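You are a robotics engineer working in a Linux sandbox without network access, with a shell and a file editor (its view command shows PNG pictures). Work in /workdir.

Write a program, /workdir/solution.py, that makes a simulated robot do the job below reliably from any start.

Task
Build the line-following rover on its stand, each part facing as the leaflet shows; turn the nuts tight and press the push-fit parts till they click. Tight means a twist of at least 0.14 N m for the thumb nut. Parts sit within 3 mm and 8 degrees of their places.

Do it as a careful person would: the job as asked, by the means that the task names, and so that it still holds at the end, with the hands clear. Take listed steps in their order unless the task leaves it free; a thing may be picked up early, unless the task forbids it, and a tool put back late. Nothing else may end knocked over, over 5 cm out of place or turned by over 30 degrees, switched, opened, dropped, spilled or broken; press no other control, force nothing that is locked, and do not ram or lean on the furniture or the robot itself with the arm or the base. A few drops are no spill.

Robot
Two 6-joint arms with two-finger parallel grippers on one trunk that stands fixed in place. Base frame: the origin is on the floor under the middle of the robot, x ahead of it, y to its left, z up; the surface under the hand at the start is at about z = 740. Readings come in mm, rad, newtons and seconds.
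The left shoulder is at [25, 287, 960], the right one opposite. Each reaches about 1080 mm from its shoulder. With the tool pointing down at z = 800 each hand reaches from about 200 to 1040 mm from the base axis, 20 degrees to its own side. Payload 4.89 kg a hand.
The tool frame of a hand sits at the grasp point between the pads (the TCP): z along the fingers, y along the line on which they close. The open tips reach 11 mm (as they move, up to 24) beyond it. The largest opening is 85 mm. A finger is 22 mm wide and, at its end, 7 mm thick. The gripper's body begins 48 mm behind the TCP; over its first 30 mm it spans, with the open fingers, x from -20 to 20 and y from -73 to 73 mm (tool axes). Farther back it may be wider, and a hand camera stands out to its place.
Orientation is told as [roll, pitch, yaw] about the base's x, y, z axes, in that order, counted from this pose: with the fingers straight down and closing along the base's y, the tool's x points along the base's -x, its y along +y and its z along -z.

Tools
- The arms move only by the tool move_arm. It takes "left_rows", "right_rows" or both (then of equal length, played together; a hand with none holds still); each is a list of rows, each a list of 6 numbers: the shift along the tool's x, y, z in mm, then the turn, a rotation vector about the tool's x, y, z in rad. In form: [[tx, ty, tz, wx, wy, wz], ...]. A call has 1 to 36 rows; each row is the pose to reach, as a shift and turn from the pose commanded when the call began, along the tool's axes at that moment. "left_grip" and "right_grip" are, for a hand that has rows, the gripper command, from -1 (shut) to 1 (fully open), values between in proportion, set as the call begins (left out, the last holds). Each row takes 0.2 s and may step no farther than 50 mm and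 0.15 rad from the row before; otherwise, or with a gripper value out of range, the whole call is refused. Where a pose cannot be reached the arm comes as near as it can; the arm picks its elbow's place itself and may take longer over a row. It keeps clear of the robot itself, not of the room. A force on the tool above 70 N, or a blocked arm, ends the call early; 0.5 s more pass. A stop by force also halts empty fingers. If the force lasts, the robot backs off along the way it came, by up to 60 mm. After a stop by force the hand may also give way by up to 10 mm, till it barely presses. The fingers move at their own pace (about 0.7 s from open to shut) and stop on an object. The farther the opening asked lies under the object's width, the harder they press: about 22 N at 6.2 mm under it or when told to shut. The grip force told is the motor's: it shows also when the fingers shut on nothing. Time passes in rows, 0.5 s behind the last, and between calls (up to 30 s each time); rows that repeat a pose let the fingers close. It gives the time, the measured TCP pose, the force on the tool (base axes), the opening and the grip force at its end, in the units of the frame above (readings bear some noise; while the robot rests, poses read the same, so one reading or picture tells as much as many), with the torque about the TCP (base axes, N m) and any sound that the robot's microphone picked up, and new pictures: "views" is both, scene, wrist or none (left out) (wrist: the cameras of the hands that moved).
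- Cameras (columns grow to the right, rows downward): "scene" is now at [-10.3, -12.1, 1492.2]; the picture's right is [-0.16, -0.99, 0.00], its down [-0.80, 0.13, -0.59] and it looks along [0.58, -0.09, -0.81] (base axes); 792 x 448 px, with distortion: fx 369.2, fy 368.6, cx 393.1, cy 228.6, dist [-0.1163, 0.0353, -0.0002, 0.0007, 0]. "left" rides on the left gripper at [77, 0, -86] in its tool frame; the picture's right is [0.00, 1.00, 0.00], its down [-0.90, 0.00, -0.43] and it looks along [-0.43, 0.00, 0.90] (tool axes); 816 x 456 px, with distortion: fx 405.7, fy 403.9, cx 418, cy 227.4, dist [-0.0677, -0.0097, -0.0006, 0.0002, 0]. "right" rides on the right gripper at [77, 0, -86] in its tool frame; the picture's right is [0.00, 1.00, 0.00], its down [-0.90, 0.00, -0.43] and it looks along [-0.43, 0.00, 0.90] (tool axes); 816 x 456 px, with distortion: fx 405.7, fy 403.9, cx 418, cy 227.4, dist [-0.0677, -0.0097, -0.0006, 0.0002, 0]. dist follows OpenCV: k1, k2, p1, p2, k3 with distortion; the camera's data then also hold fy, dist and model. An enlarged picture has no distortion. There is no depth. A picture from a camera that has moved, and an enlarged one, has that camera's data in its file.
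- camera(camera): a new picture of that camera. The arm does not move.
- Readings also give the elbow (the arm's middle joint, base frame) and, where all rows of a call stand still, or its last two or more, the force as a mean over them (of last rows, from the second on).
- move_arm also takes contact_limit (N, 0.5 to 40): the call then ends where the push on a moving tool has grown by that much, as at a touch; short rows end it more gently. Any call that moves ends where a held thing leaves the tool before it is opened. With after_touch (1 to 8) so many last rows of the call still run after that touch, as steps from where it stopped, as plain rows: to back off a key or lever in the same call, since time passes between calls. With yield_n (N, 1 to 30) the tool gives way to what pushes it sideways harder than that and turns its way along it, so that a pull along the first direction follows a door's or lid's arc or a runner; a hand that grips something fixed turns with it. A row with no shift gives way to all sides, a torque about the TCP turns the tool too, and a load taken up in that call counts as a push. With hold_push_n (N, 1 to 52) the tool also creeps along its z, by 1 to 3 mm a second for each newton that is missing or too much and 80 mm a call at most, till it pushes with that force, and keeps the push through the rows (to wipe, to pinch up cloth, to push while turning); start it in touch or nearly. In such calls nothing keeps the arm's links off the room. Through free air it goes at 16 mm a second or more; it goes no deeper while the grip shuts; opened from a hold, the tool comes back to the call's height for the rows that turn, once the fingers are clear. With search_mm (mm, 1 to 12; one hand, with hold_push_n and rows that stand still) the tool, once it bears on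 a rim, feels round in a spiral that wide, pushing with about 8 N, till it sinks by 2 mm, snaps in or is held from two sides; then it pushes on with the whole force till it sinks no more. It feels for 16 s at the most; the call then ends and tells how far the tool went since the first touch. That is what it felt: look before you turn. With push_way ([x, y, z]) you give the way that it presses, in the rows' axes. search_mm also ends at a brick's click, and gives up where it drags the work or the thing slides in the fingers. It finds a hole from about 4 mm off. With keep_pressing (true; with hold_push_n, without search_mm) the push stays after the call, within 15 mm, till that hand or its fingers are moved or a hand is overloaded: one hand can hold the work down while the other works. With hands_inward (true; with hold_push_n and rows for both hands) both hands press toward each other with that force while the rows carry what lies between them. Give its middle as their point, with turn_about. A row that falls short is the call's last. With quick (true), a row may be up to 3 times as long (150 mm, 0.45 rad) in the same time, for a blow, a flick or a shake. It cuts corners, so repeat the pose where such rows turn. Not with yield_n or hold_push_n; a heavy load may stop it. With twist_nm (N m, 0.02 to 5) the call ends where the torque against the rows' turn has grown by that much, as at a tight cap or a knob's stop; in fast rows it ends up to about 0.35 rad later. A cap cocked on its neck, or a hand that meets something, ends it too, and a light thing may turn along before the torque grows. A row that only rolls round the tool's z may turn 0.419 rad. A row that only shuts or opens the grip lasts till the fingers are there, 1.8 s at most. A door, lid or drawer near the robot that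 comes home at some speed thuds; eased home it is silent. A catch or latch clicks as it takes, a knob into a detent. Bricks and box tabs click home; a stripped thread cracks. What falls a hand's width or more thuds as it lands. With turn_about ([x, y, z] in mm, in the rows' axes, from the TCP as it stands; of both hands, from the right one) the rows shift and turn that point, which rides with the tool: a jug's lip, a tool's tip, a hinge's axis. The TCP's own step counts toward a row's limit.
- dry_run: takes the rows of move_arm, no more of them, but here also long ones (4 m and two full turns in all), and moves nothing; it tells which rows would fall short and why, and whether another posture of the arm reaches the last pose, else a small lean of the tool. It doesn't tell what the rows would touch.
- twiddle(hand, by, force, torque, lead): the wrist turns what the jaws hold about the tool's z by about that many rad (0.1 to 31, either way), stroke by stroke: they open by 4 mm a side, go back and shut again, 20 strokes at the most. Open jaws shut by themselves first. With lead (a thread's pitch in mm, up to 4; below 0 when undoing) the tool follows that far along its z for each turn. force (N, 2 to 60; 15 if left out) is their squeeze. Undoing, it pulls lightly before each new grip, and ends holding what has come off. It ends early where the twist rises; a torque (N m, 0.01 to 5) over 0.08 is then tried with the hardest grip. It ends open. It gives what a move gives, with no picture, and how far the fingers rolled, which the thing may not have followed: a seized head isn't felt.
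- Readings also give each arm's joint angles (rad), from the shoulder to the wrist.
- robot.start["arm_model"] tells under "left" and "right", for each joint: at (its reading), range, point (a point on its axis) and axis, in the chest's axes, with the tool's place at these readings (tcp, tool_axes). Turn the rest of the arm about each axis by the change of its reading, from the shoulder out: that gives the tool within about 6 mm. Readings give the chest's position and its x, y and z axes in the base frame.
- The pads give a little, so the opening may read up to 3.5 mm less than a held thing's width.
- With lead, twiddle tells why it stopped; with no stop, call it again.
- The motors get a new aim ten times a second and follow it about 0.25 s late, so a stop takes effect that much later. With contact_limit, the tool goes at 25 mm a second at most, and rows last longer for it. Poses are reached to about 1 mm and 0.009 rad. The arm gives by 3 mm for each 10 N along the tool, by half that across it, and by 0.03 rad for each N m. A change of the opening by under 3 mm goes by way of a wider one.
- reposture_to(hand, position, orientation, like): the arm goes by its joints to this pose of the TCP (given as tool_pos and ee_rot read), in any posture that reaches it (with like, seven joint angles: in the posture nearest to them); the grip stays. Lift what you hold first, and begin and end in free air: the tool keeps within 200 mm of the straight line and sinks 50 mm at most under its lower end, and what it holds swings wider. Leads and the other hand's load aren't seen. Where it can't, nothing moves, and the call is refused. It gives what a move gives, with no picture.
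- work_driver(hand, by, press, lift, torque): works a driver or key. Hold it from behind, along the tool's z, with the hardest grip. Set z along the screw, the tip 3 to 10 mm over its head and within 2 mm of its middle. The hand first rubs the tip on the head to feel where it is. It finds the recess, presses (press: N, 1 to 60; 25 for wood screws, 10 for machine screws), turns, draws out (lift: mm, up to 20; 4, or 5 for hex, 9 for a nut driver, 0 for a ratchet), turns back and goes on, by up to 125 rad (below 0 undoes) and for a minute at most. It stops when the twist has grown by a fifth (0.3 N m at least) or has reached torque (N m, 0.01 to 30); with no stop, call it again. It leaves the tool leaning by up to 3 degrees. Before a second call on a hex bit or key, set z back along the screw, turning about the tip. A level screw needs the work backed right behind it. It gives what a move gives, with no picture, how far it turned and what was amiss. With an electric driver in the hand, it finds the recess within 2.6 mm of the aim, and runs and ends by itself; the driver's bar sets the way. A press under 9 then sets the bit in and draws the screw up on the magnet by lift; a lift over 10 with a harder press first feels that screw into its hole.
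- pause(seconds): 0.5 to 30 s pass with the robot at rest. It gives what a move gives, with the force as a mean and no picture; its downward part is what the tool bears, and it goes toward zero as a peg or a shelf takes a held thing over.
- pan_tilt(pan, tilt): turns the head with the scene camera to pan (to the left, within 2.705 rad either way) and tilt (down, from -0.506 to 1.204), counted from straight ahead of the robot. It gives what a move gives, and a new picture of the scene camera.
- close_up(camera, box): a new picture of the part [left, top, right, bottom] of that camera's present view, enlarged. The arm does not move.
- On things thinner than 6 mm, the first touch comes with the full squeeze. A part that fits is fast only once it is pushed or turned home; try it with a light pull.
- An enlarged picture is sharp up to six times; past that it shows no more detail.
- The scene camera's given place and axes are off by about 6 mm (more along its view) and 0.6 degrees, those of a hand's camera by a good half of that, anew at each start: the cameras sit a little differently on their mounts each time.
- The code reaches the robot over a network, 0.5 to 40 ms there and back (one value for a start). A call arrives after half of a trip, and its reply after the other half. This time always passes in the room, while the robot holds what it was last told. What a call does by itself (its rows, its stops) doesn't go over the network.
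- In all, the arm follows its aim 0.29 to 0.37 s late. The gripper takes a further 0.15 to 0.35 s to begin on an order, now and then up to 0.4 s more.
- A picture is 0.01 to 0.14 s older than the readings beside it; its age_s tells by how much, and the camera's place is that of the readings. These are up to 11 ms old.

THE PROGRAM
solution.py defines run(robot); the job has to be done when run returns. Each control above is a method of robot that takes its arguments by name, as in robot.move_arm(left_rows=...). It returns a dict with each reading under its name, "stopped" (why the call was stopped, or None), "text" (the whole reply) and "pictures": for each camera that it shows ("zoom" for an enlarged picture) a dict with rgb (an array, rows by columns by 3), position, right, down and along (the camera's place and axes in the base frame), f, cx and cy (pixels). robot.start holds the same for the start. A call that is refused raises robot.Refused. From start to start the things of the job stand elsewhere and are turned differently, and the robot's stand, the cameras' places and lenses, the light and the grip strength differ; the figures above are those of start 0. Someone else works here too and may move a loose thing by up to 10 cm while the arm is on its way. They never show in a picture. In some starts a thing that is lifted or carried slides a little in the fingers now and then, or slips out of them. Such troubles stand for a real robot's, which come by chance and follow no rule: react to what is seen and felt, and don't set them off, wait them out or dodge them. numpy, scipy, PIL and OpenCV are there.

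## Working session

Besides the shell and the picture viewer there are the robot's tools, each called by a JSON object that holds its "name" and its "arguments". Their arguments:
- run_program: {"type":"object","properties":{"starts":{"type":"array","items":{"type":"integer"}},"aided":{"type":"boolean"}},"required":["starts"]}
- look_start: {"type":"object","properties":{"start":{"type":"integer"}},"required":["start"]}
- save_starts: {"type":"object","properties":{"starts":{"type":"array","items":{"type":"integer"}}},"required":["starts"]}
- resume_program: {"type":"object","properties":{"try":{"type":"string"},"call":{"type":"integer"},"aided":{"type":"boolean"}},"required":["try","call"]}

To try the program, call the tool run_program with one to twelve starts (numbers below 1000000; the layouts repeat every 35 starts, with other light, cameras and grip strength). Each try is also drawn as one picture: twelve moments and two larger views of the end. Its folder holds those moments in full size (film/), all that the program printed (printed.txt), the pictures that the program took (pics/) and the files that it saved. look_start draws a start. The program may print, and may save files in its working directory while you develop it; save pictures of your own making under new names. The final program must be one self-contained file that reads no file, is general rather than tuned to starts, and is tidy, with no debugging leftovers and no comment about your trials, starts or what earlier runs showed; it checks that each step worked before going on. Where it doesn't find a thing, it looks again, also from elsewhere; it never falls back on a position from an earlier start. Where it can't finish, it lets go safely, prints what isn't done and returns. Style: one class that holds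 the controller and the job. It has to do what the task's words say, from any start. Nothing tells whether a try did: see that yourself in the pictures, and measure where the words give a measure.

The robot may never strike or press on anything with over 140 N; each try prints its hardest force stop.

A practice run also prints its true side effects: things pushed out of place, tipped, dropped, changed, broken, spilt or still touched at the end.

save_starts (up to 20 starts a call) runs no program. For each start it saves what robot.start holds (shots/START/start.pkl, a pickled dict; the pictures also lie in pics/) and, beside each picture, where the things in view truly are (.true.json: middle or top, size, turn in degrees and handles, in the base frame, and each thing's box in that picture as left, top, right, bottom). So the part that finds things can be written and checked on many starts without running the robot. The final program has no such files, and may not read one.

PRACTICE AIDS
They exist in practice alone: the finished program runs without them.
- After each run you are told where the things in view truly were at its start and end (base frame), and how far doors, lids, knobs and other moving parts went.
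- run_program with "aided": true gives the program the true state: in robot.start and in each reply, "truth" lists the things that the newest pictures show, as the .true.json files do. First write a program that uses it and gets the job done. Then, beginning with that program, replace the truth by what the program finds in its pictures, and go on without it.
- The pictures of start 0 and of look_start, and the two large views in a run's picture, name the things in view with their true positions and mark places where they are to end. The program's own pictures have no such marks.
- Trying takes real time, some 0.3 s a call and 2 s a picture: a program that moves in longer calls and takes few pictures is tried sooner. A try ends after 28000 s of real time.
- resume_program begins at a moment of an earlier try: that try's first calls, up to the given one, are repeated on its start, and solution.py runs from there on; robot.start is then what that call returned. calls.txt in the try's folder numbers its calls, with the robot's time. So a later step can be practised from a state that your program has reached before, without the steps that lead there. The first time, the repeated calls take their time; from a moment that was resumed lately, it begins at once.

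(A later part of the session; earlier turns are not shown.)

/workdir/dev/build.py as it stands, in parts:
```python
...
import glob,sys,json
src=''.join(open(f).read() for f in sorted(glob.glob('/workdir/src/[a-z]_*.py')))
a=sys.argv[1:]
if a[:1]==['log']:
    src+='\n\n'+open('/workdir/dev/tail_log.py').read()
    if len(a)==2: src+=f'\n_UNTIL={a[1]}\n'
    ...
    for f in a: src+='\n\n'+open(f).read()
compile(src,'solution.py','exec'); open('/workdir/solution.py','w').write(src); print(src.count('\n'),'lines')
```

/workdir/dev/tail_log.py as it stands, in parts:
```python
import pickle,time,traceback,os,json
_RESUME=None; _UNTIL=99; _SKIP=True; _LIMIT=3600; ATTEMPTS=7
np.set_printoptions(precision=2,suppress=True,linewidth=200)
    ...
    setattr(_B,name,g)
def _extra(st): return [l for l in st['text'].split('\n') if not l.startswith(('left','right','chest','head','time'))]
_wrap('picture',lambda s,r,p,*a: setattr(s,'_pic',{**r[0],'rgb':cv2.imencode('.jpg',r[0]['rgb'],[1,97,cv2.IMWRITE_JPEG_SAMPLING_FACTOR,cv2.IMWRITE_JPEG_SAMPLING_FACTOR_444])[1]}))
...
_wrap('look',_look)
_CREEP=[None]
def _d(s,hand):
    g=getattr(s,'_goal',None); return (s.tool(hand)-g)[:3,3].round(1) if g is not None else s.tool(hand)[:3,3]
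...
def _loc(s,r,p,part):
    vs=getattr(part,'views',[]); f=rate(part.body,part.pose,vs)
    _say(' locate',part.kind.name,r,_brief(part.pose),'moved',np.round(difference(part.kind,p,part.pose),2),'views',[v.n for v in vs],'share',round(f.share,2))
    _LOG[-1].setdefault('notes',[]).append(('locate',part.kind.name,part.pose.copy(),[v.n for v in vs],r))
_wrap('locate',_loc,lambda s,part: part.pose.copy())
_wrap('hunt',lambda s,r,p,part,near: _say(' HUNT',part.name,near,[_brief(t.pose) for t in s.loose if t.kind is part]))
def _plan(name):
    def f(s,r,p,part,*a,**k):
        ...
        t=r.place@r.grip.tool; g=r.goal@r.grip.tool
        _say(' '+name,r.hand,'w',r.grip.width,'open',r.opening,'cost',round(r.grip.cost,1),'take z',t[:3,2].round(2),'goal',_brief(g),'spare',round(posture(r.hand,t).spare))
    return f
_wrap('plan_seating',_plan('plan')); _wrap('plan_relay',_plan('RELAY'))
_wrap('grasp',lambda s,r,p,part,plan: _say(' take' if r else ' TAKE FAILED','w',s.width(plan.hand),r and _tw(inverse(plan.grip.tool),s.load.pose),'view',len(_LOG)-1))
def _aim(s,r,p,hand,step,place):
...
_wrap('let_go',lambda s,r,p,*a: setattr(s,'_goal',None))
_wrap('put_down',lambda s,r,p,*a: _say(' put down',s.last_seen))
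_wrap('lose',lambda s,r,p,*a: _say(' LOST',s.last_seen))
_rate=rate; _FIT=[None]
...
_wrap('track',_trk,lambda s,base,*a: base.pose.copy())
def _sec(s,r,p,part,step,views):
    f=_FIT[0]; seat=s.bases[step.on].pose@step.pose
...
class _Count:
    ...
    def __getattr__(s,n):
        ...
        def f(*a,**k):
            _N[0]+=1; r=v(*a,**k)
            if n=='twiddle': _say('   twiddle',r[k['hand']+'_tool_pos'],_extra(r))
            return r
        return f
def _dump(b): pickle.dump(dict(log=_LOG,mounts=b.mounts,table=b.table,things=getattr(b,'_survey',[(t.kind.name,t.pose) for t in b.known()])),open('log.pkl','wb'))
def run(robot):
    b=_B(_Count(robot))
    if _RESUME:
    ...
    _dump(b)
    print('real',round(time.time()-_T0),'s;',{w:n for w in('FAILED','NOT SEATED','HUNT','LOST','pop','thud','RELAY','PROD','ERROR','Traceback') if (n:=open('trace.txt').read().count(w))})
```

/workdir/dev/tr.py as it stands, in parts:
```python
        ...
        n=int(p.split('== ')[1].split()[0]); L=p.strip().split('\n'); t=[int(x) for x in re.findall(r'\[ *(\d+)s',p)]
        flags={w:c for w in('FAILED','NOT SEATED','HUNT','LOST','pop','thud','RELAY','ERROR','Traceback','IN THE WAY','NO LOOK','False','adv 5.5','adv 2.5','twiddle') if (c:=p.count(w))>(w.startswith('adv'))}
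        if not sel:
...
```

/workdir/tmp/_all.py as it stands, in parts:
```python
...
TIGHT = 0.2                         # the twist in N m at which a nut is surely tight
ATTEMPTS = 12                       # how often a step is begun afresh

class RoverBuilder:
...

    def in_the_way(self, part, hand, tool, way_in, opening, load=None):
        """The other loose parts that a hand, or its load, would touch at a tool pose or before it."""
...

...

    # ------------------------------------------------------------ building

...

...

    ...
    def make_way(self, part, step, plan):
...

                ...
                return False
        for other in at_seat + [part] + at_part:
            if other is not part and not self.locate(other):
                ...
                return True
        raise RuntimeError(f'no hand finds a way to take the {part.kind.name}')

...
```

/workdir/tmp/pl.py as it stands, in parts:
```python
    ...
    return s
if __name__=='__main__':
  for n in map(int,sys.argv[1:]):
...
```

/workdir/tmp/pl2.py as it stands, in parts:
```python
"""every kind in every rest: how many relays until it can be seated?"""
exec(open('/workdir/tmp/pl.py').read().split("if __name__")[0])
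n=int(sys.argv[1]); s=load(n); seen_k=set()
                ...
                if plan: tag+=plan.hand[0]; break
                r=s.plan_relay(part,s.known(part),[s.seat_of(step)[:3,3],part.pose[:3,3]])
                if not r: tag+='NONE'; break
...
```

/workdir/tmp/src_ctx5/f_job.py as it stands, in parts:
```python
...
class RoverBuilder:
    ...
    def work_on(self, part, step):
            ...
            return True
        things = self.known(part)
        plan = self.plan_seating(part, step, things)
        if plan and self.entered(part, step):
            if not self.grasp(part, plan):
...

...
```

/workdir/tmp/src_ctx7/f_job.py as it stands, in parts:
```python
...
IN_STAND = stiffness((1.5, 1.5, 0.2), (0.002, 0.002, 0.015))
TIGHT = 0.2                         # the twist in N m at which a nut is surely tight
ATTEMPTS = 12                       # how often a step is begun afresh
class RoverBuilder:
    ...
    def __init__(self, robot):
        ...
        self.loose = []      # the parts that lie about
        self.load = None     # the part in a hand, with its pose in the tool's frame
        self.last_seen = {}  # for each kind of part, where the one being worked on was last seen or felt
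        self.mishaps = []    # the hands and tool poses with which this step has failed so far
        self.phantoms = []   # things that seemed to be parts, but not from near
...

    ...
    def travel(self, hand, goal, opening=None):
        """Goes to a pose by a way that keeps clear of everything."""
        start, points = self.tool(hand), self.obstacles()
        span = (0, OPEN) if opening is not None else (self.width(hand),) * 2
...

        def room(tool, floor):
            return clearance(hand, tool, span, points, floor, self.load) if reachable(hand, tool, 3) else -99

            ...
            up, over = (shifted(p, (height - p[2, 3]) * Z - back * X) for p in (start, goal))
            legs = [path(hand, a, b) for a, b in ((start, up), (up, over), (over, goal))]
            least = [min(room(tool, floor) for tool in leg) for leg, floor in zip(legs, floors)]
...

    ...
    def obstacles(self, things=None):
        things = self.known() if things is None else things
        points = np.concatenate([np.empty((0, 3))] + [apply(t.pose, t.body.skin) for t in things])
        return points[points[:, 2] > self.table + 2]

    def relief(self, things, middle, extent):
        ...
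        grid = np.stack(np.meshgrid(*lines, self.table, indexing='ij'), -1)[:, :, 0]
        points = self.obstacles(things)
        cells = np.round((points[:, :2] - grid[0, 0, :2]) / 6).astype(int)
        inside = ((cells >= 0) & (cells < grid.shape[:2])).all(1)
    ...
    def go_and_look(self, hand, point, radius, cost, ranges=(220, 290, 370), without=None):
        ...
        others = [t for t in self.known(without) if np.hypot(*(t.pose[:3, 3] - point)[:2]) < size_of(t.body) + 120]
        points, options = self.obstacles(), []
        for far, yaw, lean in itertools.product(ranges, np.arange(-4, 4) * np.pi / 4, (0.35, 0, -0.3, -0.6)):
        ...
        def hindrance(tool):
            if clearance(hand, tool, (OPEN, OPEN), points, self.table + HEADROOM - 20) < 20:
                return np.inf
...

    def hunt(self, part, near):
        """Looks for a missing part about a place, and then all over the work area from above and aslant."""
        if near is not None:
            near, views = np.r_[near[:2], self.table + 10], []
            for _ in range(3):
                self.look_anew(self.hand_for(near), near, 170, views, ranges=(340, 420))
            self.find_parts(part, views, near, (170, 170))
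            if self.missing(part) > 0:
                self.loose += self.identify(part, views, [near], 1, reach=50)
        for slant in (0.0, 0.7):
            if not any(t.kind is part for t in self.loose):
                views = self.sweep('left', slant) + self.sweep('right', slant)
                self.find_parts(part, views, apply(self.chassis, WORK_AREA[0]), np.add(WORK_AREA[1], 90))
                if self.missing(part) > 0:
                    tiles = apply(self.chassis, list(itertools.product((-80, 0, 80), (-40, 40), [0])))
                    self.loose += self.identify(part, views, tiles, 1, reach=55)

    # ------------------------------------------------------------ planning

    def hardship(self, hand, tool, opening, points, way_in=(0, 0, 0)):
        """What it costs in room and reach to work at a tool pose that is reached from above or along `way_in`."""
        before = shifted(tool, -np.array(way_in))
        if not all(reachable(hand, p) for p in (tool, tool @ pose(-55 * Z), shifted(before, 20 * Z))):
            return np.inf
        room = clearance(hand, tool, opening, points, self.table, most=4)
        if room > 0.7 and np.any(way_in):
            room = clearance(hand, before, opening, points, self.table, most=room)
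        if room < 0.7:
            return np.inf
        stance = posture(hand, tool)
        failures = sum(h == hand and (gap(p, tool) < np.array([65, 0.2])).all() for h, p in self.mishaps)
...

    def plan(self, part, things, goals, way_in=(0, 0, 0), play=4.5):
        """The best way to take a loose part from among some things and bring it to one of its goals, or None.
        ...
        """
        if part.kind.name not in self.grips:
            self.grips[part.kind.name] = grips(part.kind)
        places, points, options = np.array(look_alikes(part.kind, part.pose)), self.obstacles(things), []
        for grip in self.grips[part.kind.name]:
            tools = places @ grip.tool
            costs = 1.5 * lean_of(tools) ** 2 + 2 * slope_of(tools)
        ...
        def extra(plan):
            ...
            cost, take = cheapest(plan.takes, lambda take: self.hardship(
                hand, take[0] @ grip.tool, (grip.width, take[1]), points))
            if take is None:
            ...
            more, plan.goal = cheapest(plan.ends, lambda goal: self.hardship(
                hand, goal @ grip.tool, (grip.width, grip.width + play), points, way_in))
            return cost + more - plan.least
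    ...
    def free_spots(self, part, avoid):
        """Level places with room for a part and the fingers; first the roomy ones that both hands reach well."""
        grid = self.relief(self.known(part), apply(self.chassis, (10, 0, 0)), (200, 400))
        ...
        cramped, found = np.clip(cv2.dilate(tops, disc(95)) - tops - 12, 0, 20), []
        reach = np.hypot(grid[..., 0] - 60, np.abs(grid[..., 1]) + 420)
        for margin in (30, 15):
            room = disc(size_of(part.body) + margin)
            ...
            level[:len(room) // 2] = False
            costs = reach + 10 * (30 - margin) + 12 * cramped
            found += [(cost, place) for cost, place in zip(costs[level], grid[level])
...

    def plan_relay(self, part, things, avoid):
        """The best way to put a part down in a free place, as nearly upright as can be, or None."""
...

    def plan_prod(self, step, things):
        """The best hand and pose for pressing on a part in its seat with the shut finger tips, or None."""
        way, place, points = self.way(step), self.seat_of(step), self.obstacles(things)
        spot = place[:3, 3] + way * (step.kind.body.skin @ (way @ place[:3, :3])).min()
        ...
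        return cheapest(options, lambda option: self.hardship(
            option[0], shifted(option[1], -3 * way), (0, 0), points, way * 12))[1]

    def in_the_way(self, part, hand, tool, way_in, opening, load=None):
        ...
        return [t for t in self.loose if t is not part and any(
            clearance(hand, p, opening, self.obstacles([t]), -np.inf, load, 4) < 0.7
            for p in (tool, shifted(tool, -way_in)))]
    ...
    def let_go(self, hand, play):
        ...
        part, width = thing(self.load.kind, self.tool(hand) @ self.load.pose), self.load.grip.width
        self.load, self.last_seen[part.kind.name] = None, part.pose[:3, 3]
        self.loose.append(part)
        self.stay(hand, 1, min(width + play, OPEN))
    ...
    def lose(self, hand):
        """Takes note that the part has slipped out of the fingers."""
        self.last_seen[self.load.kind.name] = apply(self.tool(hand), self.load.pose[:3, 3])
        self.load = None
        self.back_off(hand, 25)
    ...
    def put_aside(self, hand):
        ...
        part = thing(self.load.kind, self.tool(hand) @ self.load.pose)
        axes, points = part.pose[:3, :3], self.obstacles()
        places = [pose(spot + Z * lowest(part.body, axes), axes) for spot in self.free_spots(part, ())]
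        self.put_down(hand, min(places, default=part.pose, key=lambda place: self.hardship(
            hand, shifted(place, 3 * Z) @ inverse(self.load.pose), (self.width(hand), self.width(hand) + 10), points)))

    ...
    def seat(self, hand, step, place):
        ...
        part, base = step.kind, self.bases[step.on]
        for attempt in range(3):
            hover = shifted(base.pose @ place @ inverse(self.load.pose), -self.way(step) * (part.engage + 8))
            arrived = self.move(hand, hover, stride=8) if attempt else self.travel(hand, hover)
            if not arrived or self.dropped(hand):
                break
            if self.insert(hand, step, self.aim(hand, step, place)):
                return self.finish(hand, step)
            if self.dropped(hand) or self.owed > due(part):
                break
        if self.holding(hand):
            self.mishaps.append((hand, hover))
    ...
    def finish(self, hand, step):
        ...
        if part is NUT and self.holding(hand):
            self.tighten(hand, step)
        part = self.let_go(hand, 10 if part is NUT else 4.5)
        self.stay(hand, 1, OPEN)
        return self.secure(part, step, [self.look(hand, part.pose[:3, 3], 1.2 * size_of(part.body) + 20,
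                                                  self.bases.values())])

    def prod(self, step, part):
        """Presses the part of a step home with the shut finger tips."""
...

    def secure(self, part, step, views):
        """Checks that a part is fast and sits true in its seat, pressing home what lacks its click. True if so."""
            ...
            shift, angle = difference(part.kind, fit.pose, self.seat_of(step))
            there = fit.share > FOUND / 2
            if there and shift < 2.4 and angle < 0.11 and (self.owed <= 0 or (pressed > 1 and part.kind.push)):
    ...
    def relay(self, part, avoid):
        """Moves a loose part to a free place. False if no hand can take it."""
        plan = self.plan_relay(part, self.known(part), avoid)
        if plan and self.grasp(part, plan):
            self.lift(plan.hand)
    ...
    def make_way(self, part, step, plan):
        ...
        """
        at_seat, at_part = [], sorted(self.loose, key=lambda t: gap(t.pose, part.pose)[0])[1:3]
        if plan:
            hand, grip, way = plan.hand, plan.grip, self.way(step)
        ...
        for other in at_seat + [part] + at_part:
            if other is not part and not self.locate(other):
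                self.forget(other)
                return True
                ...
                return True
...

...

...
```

```bash
cd /workdir && cat > dev/ed.py <<'E'
A,B,C,D,V,J=['/workdir/src/'+x for x in('a_geom.py','b_shape.py','c_parts.py','d_arm.py','e_vision.py','f_job.py')]
T='/workdir/dev/tail_log.py'
def sub(f,a,b,many=False):
    s=open(f).read(); assert s.count(a)==1 or (many and s.count(a)),(f,a,s.count(a))
    open(f,'w').write(s.replace(a,b))
def span(f,a,b,new):
    s=open(f).read(); i=s.index(a); j=s.index(b,i+1); open(f,'w').write(s[:i]+new+s[j:])
E
python - <<'E'
exec(open('/workdir/dev/ed.py').read())
sub(J,"        self.last_seen = {}  # for each kind of part, where the one being worked on was last seen or felt\n",
      "        self.astray = []     # the parts that have gone, each where it was last seen or felt\n")
sub(J,"start, points = self.tool(hand), self.obstacles()","start, cloud = self.tool(hand), self.obstacles()")
sub(J,"clearance(hand, tool, span, points, floor, self.load)","clearance(hand, tool, span, cloud, floor, self.load)")
sub(J,"legs = [path(hand, a, b) for a, b in","legs = [path(hand, a, b, 20 if self.load else 40) for a, b in")
sub(J,"""        points = np.concatenate([np.empty((0, 3))] + [apply(t.pose, t.body.skin) for t in things])
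        return points[points[:, 2] > self.table + 2]
""","""        points = np.concatenate([apply(t.pose, t.body.skin) for t in things])
        return cloud_of(points[points[:, 2] > self.table + 2])
""")
sub(J,"        points = self.obstacles(things)\n","        points = self.obstacles(things).data\n")
sub(J,"points, options = self.obstacles(), []","cloud, options = self.obstacles(), []")
sub(J,"(OPEN, OPEN), points, self.table + HEADROOM - 20) < 20","(OPEN, OPEN), cloud, self.table + HEADROOM - 20, least=20) < 20")
sub(J,"def hardship(self, hand, tool, opening, points,","def hardship(self, hand, tool, opening, cloud,")
sub(J,"""        if not all(reachable(hand, p) for p in (tool, tool @ pose(-55 * Z), shifted(before, 20 * Z))):
            return np.inf
        room = clearance(hand, tool, opening, points, self.table, most=4)
        if room > 0.7 and np.any(way_in):
            room = clearance(hand, before, opening, points, self.table, most=room)
        if room < 0.7:
            return np.inf
""","""        room = clearance(hand, tool, opening, cloud, self.table, most=4, least=ROOM) if reachable(hand, tool) else 0
        if room > ROOM and np.any(way_in):
            room = clearance(hand, before, opening, cloud, self.table, most=room, least=ROOM)
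        if room < ROOM or not all(reachable(hand, p) for p in (tool @ pose(-55 * Z), shifted(before, 20 * Z))):
            return np.inf
""")
sub(J,"TIGHT = 0.2 ","ROOM = 0.7                          # the least room that the fingers need\nTIGHT = 0.2 ")
sub(J,"way_in=(0, 0, 0), play=4.5):","way_in=(0, 0, 0), play=4.5, awkward=False):")
sub(J,"""        if part.kind.name not in self.grips:
            self.grips[part.kind.name] = grips(part.kind)
        places, points, options = np.array(look_alikes(part.kind, part.pose)), self.obstacles(things), []
        for grip in self.grips[part.kind.name]:
""","""        if (part.kind.name, awkward) not in self.grips:
            self.grips[part.kind.name, awkward] = grips(part.kind, awkward)
        places, cloud, options = np.array(look_alikes(part.kind, part.pose)), self.obstacles(things), []
        for grip in self.grips[part.kind.name, awkward]:
""")
sub(J,"(grip.width, take[1]), points))","(grip.width, take[1]), cloud))")
sub(J,"(grip.width, grip.width + play), points, way_in))","(grip.width, grip.width + play), cloud, way_in))")
sub(J,"way, place, points = self.way(step)","way, place, cloud = self.way(step)")
sub(J,"(0, 0), points, way * 12)","(0, 0), cloud, way * 12)")
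sub(J,"-np.inf, load, 4) < 0.7","-np.inf, load, 4) < ROOM")
sub(J,"axes, points = part.pose[:3, :3], self.obstacles()","axes, cloud = part.pose[:3, :3], self.obstacles()")
sub(J,"self.width(hand) + 10), points)))","self.width(hand) + 10), cloud)))")
sub(J,'''        """Level places with room for a part and the fingers; first the roomy ones that both hands reach well."""''',
'''        """Level places with room for a part and the fingers.

        First come the roomy ones that are near, that both hands reach well and that are far from the table's edge.
        """''')
sub(J,"""        reach = np.hypot(grid[..., 0] - 60, np.abs(grid[..., 1]) + 420)
""","""        remote = (np.hypot(grid[..., 0] - 60, np.abs(grid[..., 1]) + 420) + 0.5 * np.linalg.norm(grid - part.pose[:3, 3], axis=2)
                  + 3 * np.maximum(self.chassis[0, 3] - 70 - grid[..., 0], 0))
""")
sub(J,"costs = reach + 10 *","costs = remote + 10 *")
span(J,"    def plan_relay(","    def plan_prod(",'''    def plan_relay(self, part, things, avoid, awkward):
        """The best way to put a part down in a free place, as nearly upright as can be, or None."""
        stands = [pose(place + 3 * Z, turn(Z * yaw)) for place in self.free_spots(part, avoid)
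                  for yaw in (0, np.pi / 2, -np.pi / 2, np.pi)]
        ups, rests = [(0, up) for up in part.kind.rests] + [(20, part.pose[2, :3])] * awkward, []
        for cost, up in ups:
            axes = between(up, Z)
            upset, height = np.arccos(np.clip(up[2], -1, 1)), lowest(part.body, axes)
            rests += [(cost + 6 * upset + 0.03 * height, place)
                      for place in look_alikes(part.kind, pose(height * Z, axes), np.pi / 4)]
        costs, places = (np.array(column) for column in zip(*rests))

        def goals(grip):
            tools = places @ grip.tool
            totals = costs + lean_of(tools) ** 2 + 4 * slope_of(tools)
            fit = np.nonzero((slope_of(tools) < (0.55 if awkward else 0.05)) & (lean_of(tools) < 0.95))[0]
            return [(totals[i] + 0.06 * rank, stand @ places[i])
                    for i in fit[np.argsort(totals[fit])[:4 if awkward else 2]] for rank, stand in enumerate(stands)]

        return self.plan(part, things, goals, play=10, awkward=awkward)

''')
sub(J,"""        self.load, self.last_seen[part.kind.name] = None, part.pose[:3, 3]
""","""        self.load = None
""")
sub(J,"        self.last_seen[self.load.kind.name] = apply(self.tool(hand), self.load.pose[:3, 3])\n",
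      "        self.astray.append(thing(self.load.kind, self.tool(hand) @ self.load.pose))\n")
sub(J,"""        for attempt in range(3):
            hover = shifted(base.pose @ place @ inverse(self.load.pose), -self.way(step) * (part.engage + 8))
            arrived = self.move(hand, hover, stride=8) if attempt else self.travel(hand, hover)
            if not arrived or self.dropped(hand):
                break
            if self.insert(hand, step, self.aim(hand, step, place)):
                return self.finish(hand, step)
            if self.dropped(hand) or self.owed > due(part):
                break
""","""        for attempt in range(3):
            hover = shifted(base.pose @ place @ inverse(self.load.pose), -self.way(step) * (part.engage + 8))
            if self.dropped(hand) or self.owed > due(part):
                break
            arrived = self.move(hand, hover, stride=8) if attempt else self.travel(hand, hover)
            if not arrived or self.dropped(hand):
                break
            if self.insert(hand, step, self.aim(hand, step, place)):
                return self.finish(hand, step)
""")
sub(J,"""            self.tighten(hand, step)
        part = self.let_go(hand, 10 if part is NUT else 4.5)
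        self.stay(hand, 1, OPEN)
        return self.secure(part, step, [self.look(hand, part.pose[:3, 3], 1.2 * size_of(part.body) + 20,
                                                  self.bases.values())])
""","""            self.tighten(hand, step)
        felt_home = self.holding(hand) and not due(part) and self.short(hand, step) < 2.5
        part = self.let_go(hand, 10 if part is NUT else 4.5)
        self.stay(hand, 1, OPEN)
        view = self.look(hand, part.pose[:3, 3], 1.2 * size_of(part.body) + 20, self.bases.values())
        return self.secure(part, step, [view], -0.05 if felt_home else FOUND / 2)
""")
sub(J,"def secure(self, part, step, views):","def secure(self, part, step, views, least=FOUND / 2):")
sub(J,"there = fit.share > FOUND / 2","there = fit.share > least")
sub(J,"        plan = self.plan_relay(part, self.known(part), avoid)\n","""        things = self.known(part)
        plan = self.plan_relay(part, things, avoid, False) or self.plan_relay(part, things, avoid, True)
""")
sub(J,"""        at_seat, at_part = [], sorted(self.loose, key=lambda t: gap(t.pose, part.pose)[0])[1:3]
""","""        at_seat = []
        at_part = sorted((t for t in self.loose if t is not part and gap(t.pose, part.pose)[0] < size_of(t.body) + 90),
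                         key=lambda t: gap(t.pose, part.pose)[0])
""")
sub(J,"""            if other is not part and not self.locate(other):
                self.forget(other)
                return True
            if self.relay(other, [self.seat_of(step)[:3, 3], part.pose[:3, 3]]):
                return True
""","""            if other is not part and not self.confirm(other):
                return True
            if self.relay(other, [self.seat_of(step)[:3, 3], part.pose[:3, 3]]):
                return True
""")
sub(J,"    def hunt(self, part, near):",'''    def confirm(self, part):
        """Locates a loose part; one that is not there counts as gone astray."""
        if self.locate(part):
            return True
        self.forget(part)
        self.phantoms.append(part)
        self.astray.append(part)
        return False

    def hunt(self, part, near):''')
span(J,"        if near is not None:\n","    # ------------------------------------------------------------ planning",'''        near, views = np.r_[near[:2], self.table + 10], []
        for _ in range(3):
            self.look_anew(self.hand_for(near), near, 170, views, ranges=(340, 420))
        self.find_parts(part, views, near, (170, 170))
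        if self.missing(part) > 0:
            self.loose += self.identify(part, views, [near], 1, reach=50)
        for slant in (0.0, 0.7):
            if self.missing(part) > 0:
                views = self.sweep('left', slant) + self.sweep('right', slant)
                self.find_parts(part, views, apply(self.chassis, WORK_AREA[0]), np.add(WORK_AREA[1], 90))
            if self.missing(part) > 0:
                tiles = apply(self.chassis, list(itertools.product((-80, 0, 80), (-40, 40), [0])))
                self.loose += self.identify(part, views, tiles, 1, reach=55)

''')
span(J,"        name = step.kind.name\n","    def withdraw(",'''        middle, untouched = self.seat_of(step)[:3, 3], [id(t) for t in self.loose]
        self.owed, self.popped = due(step.kind), False
        self.mishaps, self.phantoms = [], []
        for _ in range(ATTEMPTS):
            self.refasten(self.done, middle, None, due(step.kind))
            while self.astray:
                part = self.astray.pop()
                self.hunt(part.kind, part.pose[:3, 3])
            if all(t.kind is not step.kind for t in self.loose):
                self.phantoms = []
                self.hunt(step.kind, middle)
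            part = min((t for t in self.loose if t.kind is step.kind), default=None,
                       key=lambda t: (id(t) in untouched, np.linalg.norm(t.pose[:3, 3] - middle)))
            if part is None:
                break
            if self.confirm(part) and self.work_on(part, step):
                return True
        return False

''')
sub(T,"_say(' put down',s.last_seen)","_say(' put down',s.loose[-1].kind.name,_brief(s.loose[-1].pose))")
sub(T,"_say(' LOST',s.last_seen)","_say(' LOST',s.astray[-1].kind.name,_brief(s.astray[-1].pose))")
sub(T,"def _sec(s,r,p,part,step,views):","def _sec(s,r,p,part,step,views,*a):")
sub(T,"if not l.startswith(('left','right','chest','head','time'))]","if not l.startswith(('left','right','chest','head','time','hardest'))]")
sub(T,"'PROD','ERROR','Traceback')","'PROD','ERROR','Traceback','leant')")
sub(T,"_say(' '+name,r.hand,","_say(' '+name,'AWKWARD' if name=='RELAY' and a[-1] else '',r.hand,")
sub('/workdir/dev/tr.py',"'twiddle')","'leant','AWKWARD','INJECT')")
E
cat > tmp/prof.py <<'E'
exec(open('/workdir/dev/off.py').read())
import cProfile,pstats
s=offline('022_start4',17)
L=[t for t in s.loose if t.kind is NUT]
part=L[0]
for aw in (False,True):
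  pr=cProfile.Profile(); pr.enable()
  r=s.plan_relay(part,s.known(part),[part.pose[:3,3]],aw)
  pr.disable(); print(r and (r.hand,r.grip.width,r.grip.cost,r.opening,brief(r.place@r.grip.tool),brief(r.goal))); pstats.Stats(pr).sort_stats('cumtime').print_stats(9)
E
python tmp/prof.py 2>&1 | cut -c1-190 | grep -v '^$'
```

```text
None
         1679503 function calls (1678595 primitive calls) in 6.219 seconds
   Ordered by: cumulative time
   List reduced from 160 to 9 due to restriction <9>
   ncalls  tottime  percall  cumtime  percall filename:lineno(function)
        1    0.004    0.004    6.222    6.222 /workdir/tmp/_all.py:1491(plan_relay)
        1    0.017    0.017    6.160    6.160 /workdir/tmp/_all.py:1418(plan)
    333/1    0.023    0.000    5.617    5.617 /workdir/tmp/_all.py:527(cheapest)
      332    0.003    0.000    5.616    0.017 /workdir/tmp/_all.py:1438(extra)
     9072    0.074    0.000    5.585    0.001 /workdir/tmp/_all.py:1440(<lambda>)
     9072    0.096    0.000    5.511    0.001 /workdir/tmp/_all.py:1405(hardship)
     7770    0.453    0.000    3.945    0.001 /workdir/tmp/_all.py:479(clearance)
    16842    1.341    0.000    2.240    0.000 /workdir/tmp/_all.py:425(posture)
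     9072    0.040    0.000    1.270    0.000 /workdir/tmp/_all.py:442(reachable)
('right', 21, 0.8, 25, '[665.8 -56.5 771.4] z[ 0.34 -0.06 -0.94] x[ 0.16 -0.98  0.11]', '[ 692.5 -173.8  757.2] z[0. 0. 1.] x[1. 0. 0.]')
         1884088 function calls (1880211 primitive calls) in 6.914 seconds
   Ordered by: cumulative time
   List reduced from 170 to 9 due to restriction <9>
   ncalls  tottime  percall  cumtime  percall filename:lineno(function)
        1    0.020    0.020    6.925    6.925 /workdir/tmp/_all.py:1491(plan_relay)
        1    0.073    0.073    6.849    6.849 /workdir/tmp/_all.py:1418(plan)
        1    0.236    0.236    3.434    3.434 /workdir/tmp/_all.py:492(grips)
    134/1    0.012    0.000    3.000    3.000 /workdir/tmp/_all.py:527(cheapest)
      125    0.001    0.000    2.998    0.024 /workdir/tmp/_all.py:1438(extra)
     3814    0.055    0.000    2.946    0.001 /workdir/tmp/_all.py:1405(hardship)
     3738    0.036    0.000    2.894    0.001 /workdir/tmp/_all.py:1440(<lambda>)
     5392    1.137    0.000    2.509    0.000 /workdir/tmp/_all.py:468(nearest)
     3360    0.227    0.000    2.162    0.001 /workdir/tmp/_all.py:479(clearance)
```

```bash
cd /workdir && python - <<'E'
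exec(open('/workdir/dev/ed.py').read())
sub(J,"middle, untouched = self.seat_of(step)[:3, 3], [id(t) for t in self.loose]","middle, untouched = self.seat_of(step)[:3, 3], list(self.loose)")
sub(J,"key=lambda t: (id(t) in untouched, np.linalg.norm(t.pose[:3, 3] - middle)))","key=lambda t: (any(t is u for u in untouched), np.linalg.norm(t.pose[:3, 3] - middle)))")
sub(J,"ATTEMPTS = 12  ","ATTEMPTS = 20  ")
sub(T,"ATTEMPTS=7","ATTEMPTS=12")
for f in('tmp/pl.py','tmp/pl2.py'): sub(f,"part.pose[:3,3]])","part.pose[:3,3]],False)")
E
ls tmp/sv_*.pkl | wc -l; (python tmp/pl.py 0 1 2 3 4 5 6 7 8 9 > tmp/o1.txt 2>&1 &  python tmp/pl.py 10 11 12 13 14 15 16 17 18 19 > tmp/o2.txt 2>&1; wait); cat tmp/o1.txt tmp/o2.txt | sed 's/ \+/ /g' | cut -c1-330
```

```text
19
0 34s red:>[-40. 284.]>[-112. 170.]l blu:r whe:l whe:r cel:l cel:l lin:r lin:l spa:l spa:l spa:l spa:l dec:l thu:r thu:r thu:r thu:r con:r son:r mas:r
1 32s red:l blu:r whe:l whe:r cel:l cel:l lin:r lin:l spa:l spa:l spa:l spa:l dec:l thu:r thu:r thu:r thu:r con:r son:r mas:l
2 45s red:l blu:l whe:l whe:B(noprod) cel:l cel:l lin:l lin:>[ -70. -160.]>[ 2. -220.]r spa:l spa:l spa:l spa:l dec:l thu:r thu:>[ -70. -160.]>[ -22. -238.]r thu:r thu:r con:r son:r mas:l
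3 50s red:l blu:l whe:l whe:l cel:l cel:l lin:r lin:l spa:l spa:l spa:l spa:l dec:l thu:l thu:l thu:l thu:>[ -70. -160.]l con:r son:r mas:l
4 59s red:l blu:l whe:l whe:r cel:l cel:l lin:>[-64. 158.]>[-46. 248.]l lin:r spa:l spa:l spa:l spa:l dec:l thu:>[ -70. -160.]r thu:r thu:r thu:r con:r son:l mas:r
5 43s red:l blu:r whe:l whe:r cel:l cel:l lin:l lin:r spa:l spa:l spa:l spa:l dec:l thu:r thu:r thu:r thu:r con:r son:r mas:r
6 59s red:l blu:r whe:l whe:r cel:r cel:l lin:l lin:r spa:l spa:r spa:l spa:>[-70. 158.]>[-34. 242.]l dec:l thu:r thu:r thu:r thu:r con:r son:r mas:r
7 40s red:l blu:r whe:l whe:r(noprod) cel:l cel:l lin:>[-40. 230.]l lin:r spa:l spa:l spa:l spa:l dec:l thu:r thu:r thu:r thu:r con:r son:r mas:r
8 35s red:l blu:r whe:l whe:r cel:l cel:l lin:r lin:l spa:l spa:r spa:l spa:l dec:l thu:r thu:r thu:r thu:r con:r son:r mas:r
9 49s red:l blu:l whe:l whe:r cel:>[ 152. -166.]r cel:l lin:l lin:r spa:l spa:l spa:l spa:l dec:l thu:r thu:r thu:r thu:r con:r son:r mas:r
10 41s red:l blu:r whe:l whe:r cel:l cel:l lin:l lin:r spa:l spa:l spa:l spa:l dec:l thu:r thu:>[ -58. -178.]r thu:>[ -70. -190.]r thu:r con:l son:r mas:r
11 32s red:l blu:r whe:l whe:r cel:l cel:l lin:l lin:r spa:l spa:l spa:l spa:l dec:l thu:l thu:r thu:r thu:r con:r son:r mas:r
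12 33s red:l blu:r whe:l whe:r(noprod) cel:l cel:l lin:l lin:r spa:l spa:l spa:l spa:l dec:l thu:l thu:r thu:r thu:r con:r son:l mas:l
13 62s red:r blu:r whe:l whe:r cel:l cel:>[-70. 176.]l lin:>[-70. 170.]>[-34. 254.]l lin:r spa:>[-70. 170.]l spa:l spa:l spa:l dec:l thu:r thu:>[ -70. -160.]>[-70. 164.]l thu:r thu:r con:r son:r mas:r
14 46s red:l blu:r whe:l whe:r cel:l cel:l lin:l lin:r spa:l spa:l spa:l spa:l dec:l thu:r thu:r thu:r thu:r con:r son:r mas:r
15 51s red:r blu:>[ -94. -226.]r whe:l whe:r cel:r cel:l lin:l lin:r spa:NONE [835.2 74.8 741.6] z[-0.97 -0.18 -0.13] x[-0.11 -0.14 0.98] spa:l spa:l spa:l dec:>[194. 296.]l thu:r thu:r thu:r thu:r con:r son:r mas:r
16 61s red:l blu:r whe:l whe:r cel:r cel:l lin:r lin:l spa:>[-76. 158.]>[-52. 248.]l spa:l spa:l spa:r dec:l thu:r thu:r thu:r thu:r con:r son:r mas:r
Traceback (most recent call last):
 File "/workdir/tmp/pl.py", line 10, in <module>
 s=load(n); out=[]; t0=time.process_time()
 File "/workdir/tmp/pl.py", line 5, in load
 F=pickle.load(open(f'tmp/sv_{n}.pkl','rb')); th=things_from(dict(things=[(a,b) for a,b,c in F]))
 ~~~~^^^^^^^^^^^^^^^^^^^^^^^^
FileNotFoundError: [Errno 2] No such file or directory: 'tmp/sv_17.pkl'
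```

```bash
cd /workdir && (python tmp/pl.py 18 > tmp/o1.txt 2>&1 &  python tmp/pl.py 19 > tmp/o2.txt 2>&1; wait); cat tmp/o1.txt tmp/o2.txt | sed 's/ \+/ /g' | cut -c1-330; python - <<'E'
import json,glob
for f in glob.glob('/workdir/shots/15/pics/*.true.json'):
    d=json.load(open(f)); d=d if isinstance(d,list) else d.get('things',d)
    for t in d:
        if 'spacer' in json.dumps(t) or 'chassis' in json.dumps(t): print(f[-25:],json.dumps(t)[:200])
E
```

```text
18 42s red:l blu:r whe:l whe:r cel:l cel:l lin:r lin:l spa:l spa:>[ -70. -160.]>[ 2. -262.]r spa:l spa:l dec:l thu:l thu:r thu:l thu:r con:l son:r mas:l
19 46s red:l blu:r whe:l whe:r cel:NONE [706.5 82. 745.9] z[ 0.15 -0.19 0.97] x[ 0.94 0.34 -0.08] cel:l lin:l lin:r spa:l spa:l spa:l spa:l dec:l thu:>[ -58. -196.]>[-70. 158.]l thu:>[ -70. -160.]r thu:r thu:r con:r son:r mas:r
/pics/000_scene.true.json {"name": "long spacer", "centre": [734.0, 254.0, 763.0], "size": [12.0, 12.0, 30.0], "yaw": -34.0, "tilt": 0, "foot_top_z": [748.0, 778.0], "box": [239, 221, 247, 231]}
/pics/000_scene.true.json {"name": "long spacer", "centre": [860.0, 225.0, 755.0], "size": [12.0, 12.0, 30.0], "yaw": -56.0, "tilt": 0, "foot_top_z": [740.0, 770.0], "box": [255, 188, 262, 199]}
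/pics/000_scene.true.json {"name": "long spacer", "centre": [975.0, 201.0, 755.0], "size": [12.0, 12.0, 30.0], "yaw": 52.0, "tilt": 0, "foot_top_z": [740.0, 770.0], "box": [267, 162, 273, 173]}
/pics/000_scene.true.json {"name": "long spacer", "centre": [834.0, 75.0, 746.0], "size": [12.0, 12.0, 30.0], "yaw": -80.0, "tilt": 90, "foot_top_z": [738.0, 753.0], "box": [310, 192, 316, 201]}
/pics/000_right.true.json {"name": "long spacer", "centre": [734.0, 254.0, 763.0], "size": [12.0, 12.0, 30.0], "yaw": -34.0, "tilt": 0, "foot_top_z": [748.0, 778.0], "box": [801, 244, 826, 264]}
/pics/000_right.true.json {"name": "long spacer", "centre": [860.0, 225.0, 755.0], "size": [12.0, 12.0, 30.0], "yaw": -56.0, "tilt": 0, "foot_top_z": [740.0, 770.0], "box": [745, 319, 768, 341]}
/pics/000_right.true.json {"name": "long spacer", "centre": [975.0, 201.0, 755.0], "size": [12.0, 12.0, 30.0], "yaw": 52.0, "tilt": 0, "foot_top_z": [740.0, 770.0], "box": [704, 379, 725, 401]}
/pics/000_right.true.json {"name": "long spacer", "centre": [834.0, 75.0, 746.0], "size": [12.0, 12.0, 30.0], "yaw": -80.0, "tilt": 90, "foot_top_z": [738.0, 753.0], "box": [653, 304, 665, 325]}
5/pics/000_left.true.json {"name": "long spacer", "centre": [734.0, 254.0, 763.0], "size": [12.0, 12.0, 30.0], "yaw": -34.0, "tilt": 0, "foot_top_z": [748.0, 778.0], "box": [442, 286, 456, 313]}
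5/pics/000_left.true.json {"name": "long spacer", "centre": [860.0, 225.0, 755.0], "size": [12.0, 12.0, 30.0], "yaw": -56.0, "tilt": 0, "foot_top_z": [740.0, 770.0], "box": [416, 369, 426, 394]}
5/pics/000_left.true.json {"name": "long spacer", "centre": [975.0, 201.0, 755.0], "size": [12.0, 12.0, 30.0], "yaw": 52.0, "tilt": 0, "foot_top_z": [740.0, 770.0], "box": [397, 429, 407, 454]}
5/pics/000_left.true.json {"name": "long spacer", "centre": [834.0, 75.0, 746.0], "size": [12.0, 12.0, 30.0], "yaw": -80.0, "tilt": 90, "foot_top_z": [738.0, 753.0], "box": [292, 349, 304, 370]}
```

```bash
cd /workdir && cat > tmp/pl3.py <<'E'
exec(open('/workdir/tmp/pl.py').read().split("if __name__")[0])
for n,kd,P,z in ((15,SPACER,(835,75),746),(19,CELL,(706.5,82),749)):
    s=load(n); k=[st.kind for st in STEPS].index(kd)
    for st in STEPS[:k]:
        c=min((t for t in s.loose if t.kind is st.kind),key=lambda t:np.linalg.norm((t.pose-s.seat_of(st))[:3,3])); s.accept(c,st,s.seat_of(st)); s.to_do.pop(0)
    part=min((t for t in s.loose if t.kind is kd),key=lambda t:np.hypot(*(t.pose[:2,3]-P)))
    ax=part.pose[:3,kd.spin]*(1,1,0); part.pose=pose((*P,z),between(part.pose[:3,kd.spin],ax)@part.pose[:3,:3])
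    print(n,'chassis',s.chassis[:3,3],'rel',(part.pose-s.chassis)[:3,3],unit(ax),[ (t.kind.name,(t.pose-part.pose)[:3,3].round()) for t in s.known(part) if gap(t.pose,part.pose)[0]<100 or t.kind.name=='board'])
    for aw in (False,True):
        t0=time.process_time(); r=s.plan_relay(part,s.known(part),[part.pose[:3,3]],aw); print(aw,r and (r.hand,r.grip.width,r.grip.cost,r.opening,brief(r.place@r.grip.tool),brief(r.goal)),time.process_time()-t0)
E
python tmp/pl3.py
```

```text
15 chassis [734.89 -60.05 772.15] rel [100.11 135.05 -26.15] [-0.98 -0.18 -0.  ] [('board', array([-127.,   98.,    2.])), ('board', array([-150., -380.,    2.])), ('deck rest', array([84., 17.,  1.]))]
False None 4.395984502
True None 65.986156576
19 chassis [735.02 -10.21 772.38] rel [-28.52  92.21 -23.38] [ 0.94  0.34 -0.  ] [('chassis', array([ 29., -92.,  23.])), ('stand', array([ 29., -92.,  23.])), ('board', array([ -2., 154.,  -1.])), ('board', array([ -21., -337.,   -2.]))]
False ('right', 18, 0.0, 25, '[706.5  82.  768.7] z[ 0. -0. -1.] x[-0.94 -0.34 -0.  ]', '[ 653.  -188.2  759.4] z[ 0. -0. -1.] x[1. 0. 0.]') 2.4637218850000124
True ('right', 18, 0.4, 25, '[702.7  80.6 768.7] z[ 0. -0. -1.] x[-0.94 -0.34 -0.  ]', '[ 653.  -188.2  759.4] z[ 0. -0. -1.] x[1. 0. 0.]') 10.735180790000001
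```

```bash
cd /workdir && cat > tmp/pl3.py <<'E'
exec(open('/workdir/tmp/pl.py').read().split("if __name__")[0])
n,kd,P,z=15,SPACER,(835,75),746
s=load(n); k=[st.kind for st in STEPS].index(kd)
for st in STEPS[:k]:
    c=min((t for t in s.loose if t.kind is st.kind),key=lambda t:np.linalg.norm((t.pose-s.seat_of(st))[:3,3])); s.accept(c,st,s.seat_of(st)); s.to_do.pop(0)
part=min((t for t in s.loose if t.kind is kd),key=lambda t:np.hypot(*(t.pose[:2,3]-P)))
ax=part.pose[:3,kd.spin]*(1,1,0); part.pose=pose((*P,z),between(part.pose[:3,kd.spin],ax)@part.pose[:3,:3])
for t in s.known(part):
    print(t.kind.name,brief(t.pose),round(distance(t.body.solids,apply(inverse(t.pose),apply(part.pose,part.body.skin))).min(),1))
tool=pose((835,75,742+tip(12)),downward(0.18))
for t in s.known(part): print(t.kind.name,round(clearance('left',tool,(12,19),s.obstacles([t]),-np.inf),1),end='; ')
print(reachable('left',tool),posture('left',tool).spare)
E
python tmp/pl3.py; ls runs/020_start15/ shots/15/pics
```

```text
chassis [734.9 -60.1 772.2] z[0. 0. 1.] x[ 1. -0. -0.] 48.4
leaflet [1005.6 -204.4  872.6] z[ 0.5  -0.07  0.86] x[ 0.86 -0.08 -0.51] 114.0
stand [734.9 -60.1 772.2] z[0. 0. 1.] x[ 1. -0. -0.] 51.8
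board [708.  172.8 748. ] z[0. 0. 1.] x[ 1.   -0.01 -0.  ] 2.3
board [ 684.7 -305.   747.9] z[ 0. -0.  1.] x[ 1.  0. -0.] 242.9
deck rest [919.3  91.5 747.1] z[0. 0. 1.] x[ 0.99  0.14 -0.  ] 30.3
deck [1011.9   89.1  750.9] z[0.12 0.01 0.99] x[ 0.09 -1.    0.  ] 104.3
controller [ 848.3 -289.3  750.3] z[-0.01 -0.    1.  ] x[ 0.96 -0.29  0.  ] 326.6
sonar [ 639.9 -481.2  765.5] z[ 0.01 -0.    1.  ] x[ 0.97 -0.26 -0.01] 554.7
mast [ 590.  -135.7  780.4] z[-0. -0.  1.] x[ 0.9  -0.43 -0.  ] 300.6
thumb nut [ 535.6 -398.8  748.3] z[ 0.16 -0.02  0.99] x[ 0.99  0.05 -0.16] 536.2
thumb nut [ 733.4 -486.6  746.9] z[0.01 0.14 0.99] x[ 1.    0.06 -0.02] 549.7
thumb nut [ 841.6 -406.1  747. ] z[-0.   -0.02  1.  ] x[1. 0. 0.] 463.4
thumb nut [ 759.7 -418.4  754.8] z[-0.03  0.01  1.  ] x[1.   0.07 0.03] 479.2
spacer [734.  251.8 763.6] z[-0.01  0.12  0.99] x[ 0.99 -0.13  0.03] 185.8
spacer [860.3 224.8 755.5] z[-0.01 -0.01  1.  ] x[ 1.   -0.07  0.01] 135.8
spacer [974.3 200.3 755.6] z[-0.02 -0.    1.  ] x[ 1.   -0.    0.02] 165.7
chassis -9.0; leaflet 25; stand 25; board 4.1; board 25; deck rest 25; deck 25; controller 25; sonar 25; mast 25; thumb nut 25; thumb nut 25; thumb nut 25; thumb nut 25; spacer 25; spacer 25; spacer 25; True 77.74343582123697
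runs/020_start15/:
calls.txt
film
film.png
log.pkl
pics
printed.txt
solution.py
trace.txt

shots/15/pics:
000_left.json
000_left.png
000_left.true.json
000_right.json
000_right.png
000_right.true.json
000_scene.json
000_scene.png
000_scene.true.json
```

```bash
cd /workdir && python - <<'E'
exec(open('/workdir/dev/ed.py').read())
sub(J,"    def in_the_way(self,",'''    def plan_push(self, part, cloud, way, length):
        """The cost of pushing a part along a level way with the shut finger tips, and the hand and its first pose."""
        own = self.obstacles([part])
        low, high = own.mins[2], own.maxes[2]

        def room(push):
            tool = pose(np.r_[part.pose[:2, 3], push.height + 11 * np.sin(abs(push.lean))], push.axes) @ pose(-tip(0) * Z)
            while nearest(gripper(0, 0), tool, own, 3, 2) < 2:
                tool = shifted(tool, -1.5 * way)
            push.start = tool
            return max(self.hardship(push.hand, shifted(tool, way * length * share), (0, 0), cloud)
                       for share in (0, 0.5, 1))

        heading = np.arctan2(way[1], way[0])
        return cheapest([(abs(lean) + 0.1 * (height - low),
                          Record(hand=hand, axes=downward(heading + yaw, lean), lean=lean, height=height))
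                         for hand in SIDE for yaw in np.arange(4) * np.pi / 2 for lean in (0, 0.4, -0.4, 0.8, -0.8)
                         for height in np.linspace(low + 0.5, high - 3, 3)], room)

    def plan_shove(self, part, things, avoid):
        """The best way to push a part that no hand can take to where one can, or None."""
        cloud, options = self.obstacles(things), []
        touching = min(nearest(part.body.solids, shifted(part.pose, 2 * Z), cloud, 0), 0)
        for length, heading in itertools.product((35, 15), np.arange(16) * np.pi / 8):
            way = turn(Z * heading) @ X
            places = [shifted(part.pose, way * far + 2 * Z) for far in range(length, 0, -5)]
            free = all(nearest(part.body.solids, place, cloud, 0) > touching - 0.5 for place in places)
            if free and (way[0] > -0.1 or places[0][0, 3] > self.chassis[0, 3] - 150):
                cost = -cloud.query(places[0][:3, 3] + 30 * Z)[0] / 20
                options.append((cost, Record(way=way, length=length)))

        def extra(shove):
            cost, shove.push = self.plan_push(part, cloud, shove.way, shove.length + 3)
            there = thing(part.kind, shifted(part.pose, shove.way * shove.length))
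            return cost if cost == np.inf or self.plan_relay(there, things, avoid, False) else cost + 20

        return cheapest(options, extra, patience=12)[1]

    def in_the_way(self,''')
sub(J,"    # ------------------------------------------------------------ building",'''    def shove(self, part, avoid):
        """Pushes a loose part to where there is more room. False if no hand can."""
        plan = self.plan_shove(part, self.known(part), avoid)
        if plan is None:
            return False
        hand, start = plan.push.hand, plan.push.start
        self.use(hand)
        if self.travel(hand, start @ pose(-40 * Z), 0):
            if self.move(hand, start, stride=5, contact_limit=4):
                self.move(hand, shifted(start, plan.way * (plan.length + 3)), stride=2, contact_limit=8)
                part.pose = shifted(part.pose, (self.tool(hand) - start)[:3, 3] * (1, 1, 0))
                self.nudge(hand, -2 * plan.way)
            self.mishaps.append((hand, start))
            self.back_off(hand)
        return True

    # ------------------------------------------------------------ building''')
span(J,"        for other in at_seat + [part] + at_part:","        raise RuntimeError(f'no hand finds",'''        avoid = [self.seat_of(step)[:3, 3], part.pose[:3, 3]]
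        for shift, others in ((self.relay, at_seat or [part] + at_part), (self.shove, at_seat or [part])):
            for other in others:
                if (other is not part and not self.confirm(other)) or shift(other, avoid):
                    return True
''')
sub(T,"_wrap('grasp',","_wrap('plan_shove',lambda s,r,p,part,*a: _say(' SHOVE',part.kind.name,r and (r.way,r.length,r.push.hand,_brief(r.push.start))))\n_wrap('grasp',")
E
cat >> tmp/pl3.py <<'E'
t0=time.process_time(); r=s.plan_shove(part,s.known(part),[part.pose[:3,3]]); print(r and (r.way,r.length,r.push.hand,brief(r.push.start)),time.process_time()-t0)
E
python tmp/pl3.py | tail -1
```

```text
(array([0., 1., 0.]), 35, 'left', '[835.  54. 770.] z[ 0.  0. -1.] x[-0. -1.  0.]') 80.765472274
```

```bash
cd /workdir && python - <<'E'
exec(open('/workdir/dev/ed.py').read())
sub(J,"return cost if cost == np.inf or self.plan_relay(there, things, avoid, False) else cost + 20","return cost / 10 + (0 if cost == np.inf or self.plan_relay(there, things, avoid, False) else 20)")
sub('/workdir/dev/build.py',"a=sys.argv[1:]\n","a=sys.argv[1:]; more=[x for x in a if x.startswith('+')]; a=[x for x in a if x not in more]\n")
sub('/workdir/dev/build.py',"compile(src,","for f in more: src+='\\n\\n'+open('/workdir/dev/'+f[1:]+'.py').read()\ncompile(src,")
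sub('/workdir/dev/tr.py',"'INJECT')","'INJECT','SHOVE')")
sub(T,"'Traceback','leant')","'Traceback','leant','INJECT','AWKWARD','SHOVE')")
E
cat > dev/inject.py <<'E'
# practice only: opens the fingers during some carries, and skips the tightening
_LIMIT=9000
_rng=np.random.default_rng(); _inj={}; _P=0.55
_travel0=_B.travel; _play0=_B.play; _arm=[False]
def _travel(s,hand,goal,opening=None):
    n=len(s.to_do)
    _arm[0]=s.load is not None and _inj.get(n,0)<1 and _rng.random()<_P
    try: return _travel0(s,hand,goal,opening)
    finally: _arm[0]=False
def _playi(s,hand,poses,opening=None,**o):
    if not _arm[0]: return _play0(s,hand,poses,opening,**o)
    _arm[0]=False; _inj[len(s.to_do)]=1
    k=max(0,int(len(poses)*_rng.random()**0.6)-3)
    if k and not _play0(s,hand,poses[:k]): return False
    w=s.width(hand); _play0(s,hand,(poses[k:]+[poses[-1]]*4)[:4],min(w+9,85))
    _say('  INJECT',s.load.kind.name,_brief(s.tool(hand)@s.load.pose),'rel',(s.tool(hand)@s.load.pose-s.chassis)[:3,3].round())
    _play0(s,hand,[shifted(s.tool(hand),Z*z) for z in (0,0,15,30,30)],85); _play0(s,hand,[s.tool(hand)],0)
    return False
_B.travel=_travel; _B.play=_playi
def _tight(s,hand,step): s.owed-=1; s._stub=True
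_B.tighten=_tight
_secure0=_B.secure
def _secure(s,part,step,views,*a):
    if getattr(s,'_stub',False):
        s._stub=False; return s.accept(part,step,s.seat_of(step))
    return _secure0(s,part,step,views,*a)
_B.secure=_secure
E
python tmp/pl3.py | tail -1; python dev/build.py log +inject
```

```text
(array([0.92, 0.38, 0.  ]), 15, 'left', '[811.4  65.2 773.1] z[ 0.  0. -1.] x[-0.38  0.92  0.  ]') 44.342872406000005
2062 lines
```

```bash
cd /workdir && free -m | head -3; cat /sys/fs/cgroup/memory.max 2>/dev/null; python - <<'E'
exec(open('/workdir/dev/ed.py').read())
sub(T,"            if n=='twiddle':","""            for t in r.get('truth') or []: _TRUTH.append((_N[0],t))
            if n=='twiddle':""")
sub(T,"_CREEP=[None]\n","""_CREEP=[None]; _TRUTH=[]
def _true(p,since=8):
    c=[t for n,t in _TRUTH[-400:] if n>_N[0]-since and 'centre' in t]
    if not c: return ''
    t=min(c[::-1],key=lambda t:np.linalg.norm(np.array(t['centre'])-p)); return f"TRUE {t['name']} d{(np.array(t['centre'])-p).round().astype(int)} tilt {t.get('tilt')}"
""")
sub(T,"'share',round(f.share,2))\n    _LOG[-1].setdefault('notes',[]).append(('locate'","'share',round(f.share,2),_true(part.pose[:3,3]))\n    _LOG[-1].setdefault('notes',[]).append(('locate'")
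sub(T,"[_brief(t.pose) for t in s.loose if t.kind is part]))","'missing',s.missing(part),[(_brief(t.pose),round(t.share,2),_true(t.pose[:3,3],60)) for t in s.loose if t.kind is part and all(t is not u for u in p)]),lambda s,*a: list(s.loose))")
sub(T,"things=getattr(b,'_survey'","truth=_TRUTH,things=getattr(b,'_survey'")
sub(T,"def _dump(b): pickle","def _dump(b):\n    import resource; _say('mem',resource.getrusage(0).ru_maxrss//1000) if not b.to_do or len(b.to_do)==20 else None\n    pickle")
E
python dev/build.py log +inject; grep -n "_wrap('hunt'" solution.py | cut -c1-120
```

```text
               total        used        free      shared  buff/cache   available
Mem:            3987         344        3576          13         295        3642
Swap:              0           0           0
2069 lines
1953:_wrap('hunt',lambda s,r,p,part,near: _say(' HUNT',part.name,near,'missing',s.missing(part),[(_brief(t.pose),round(t
```

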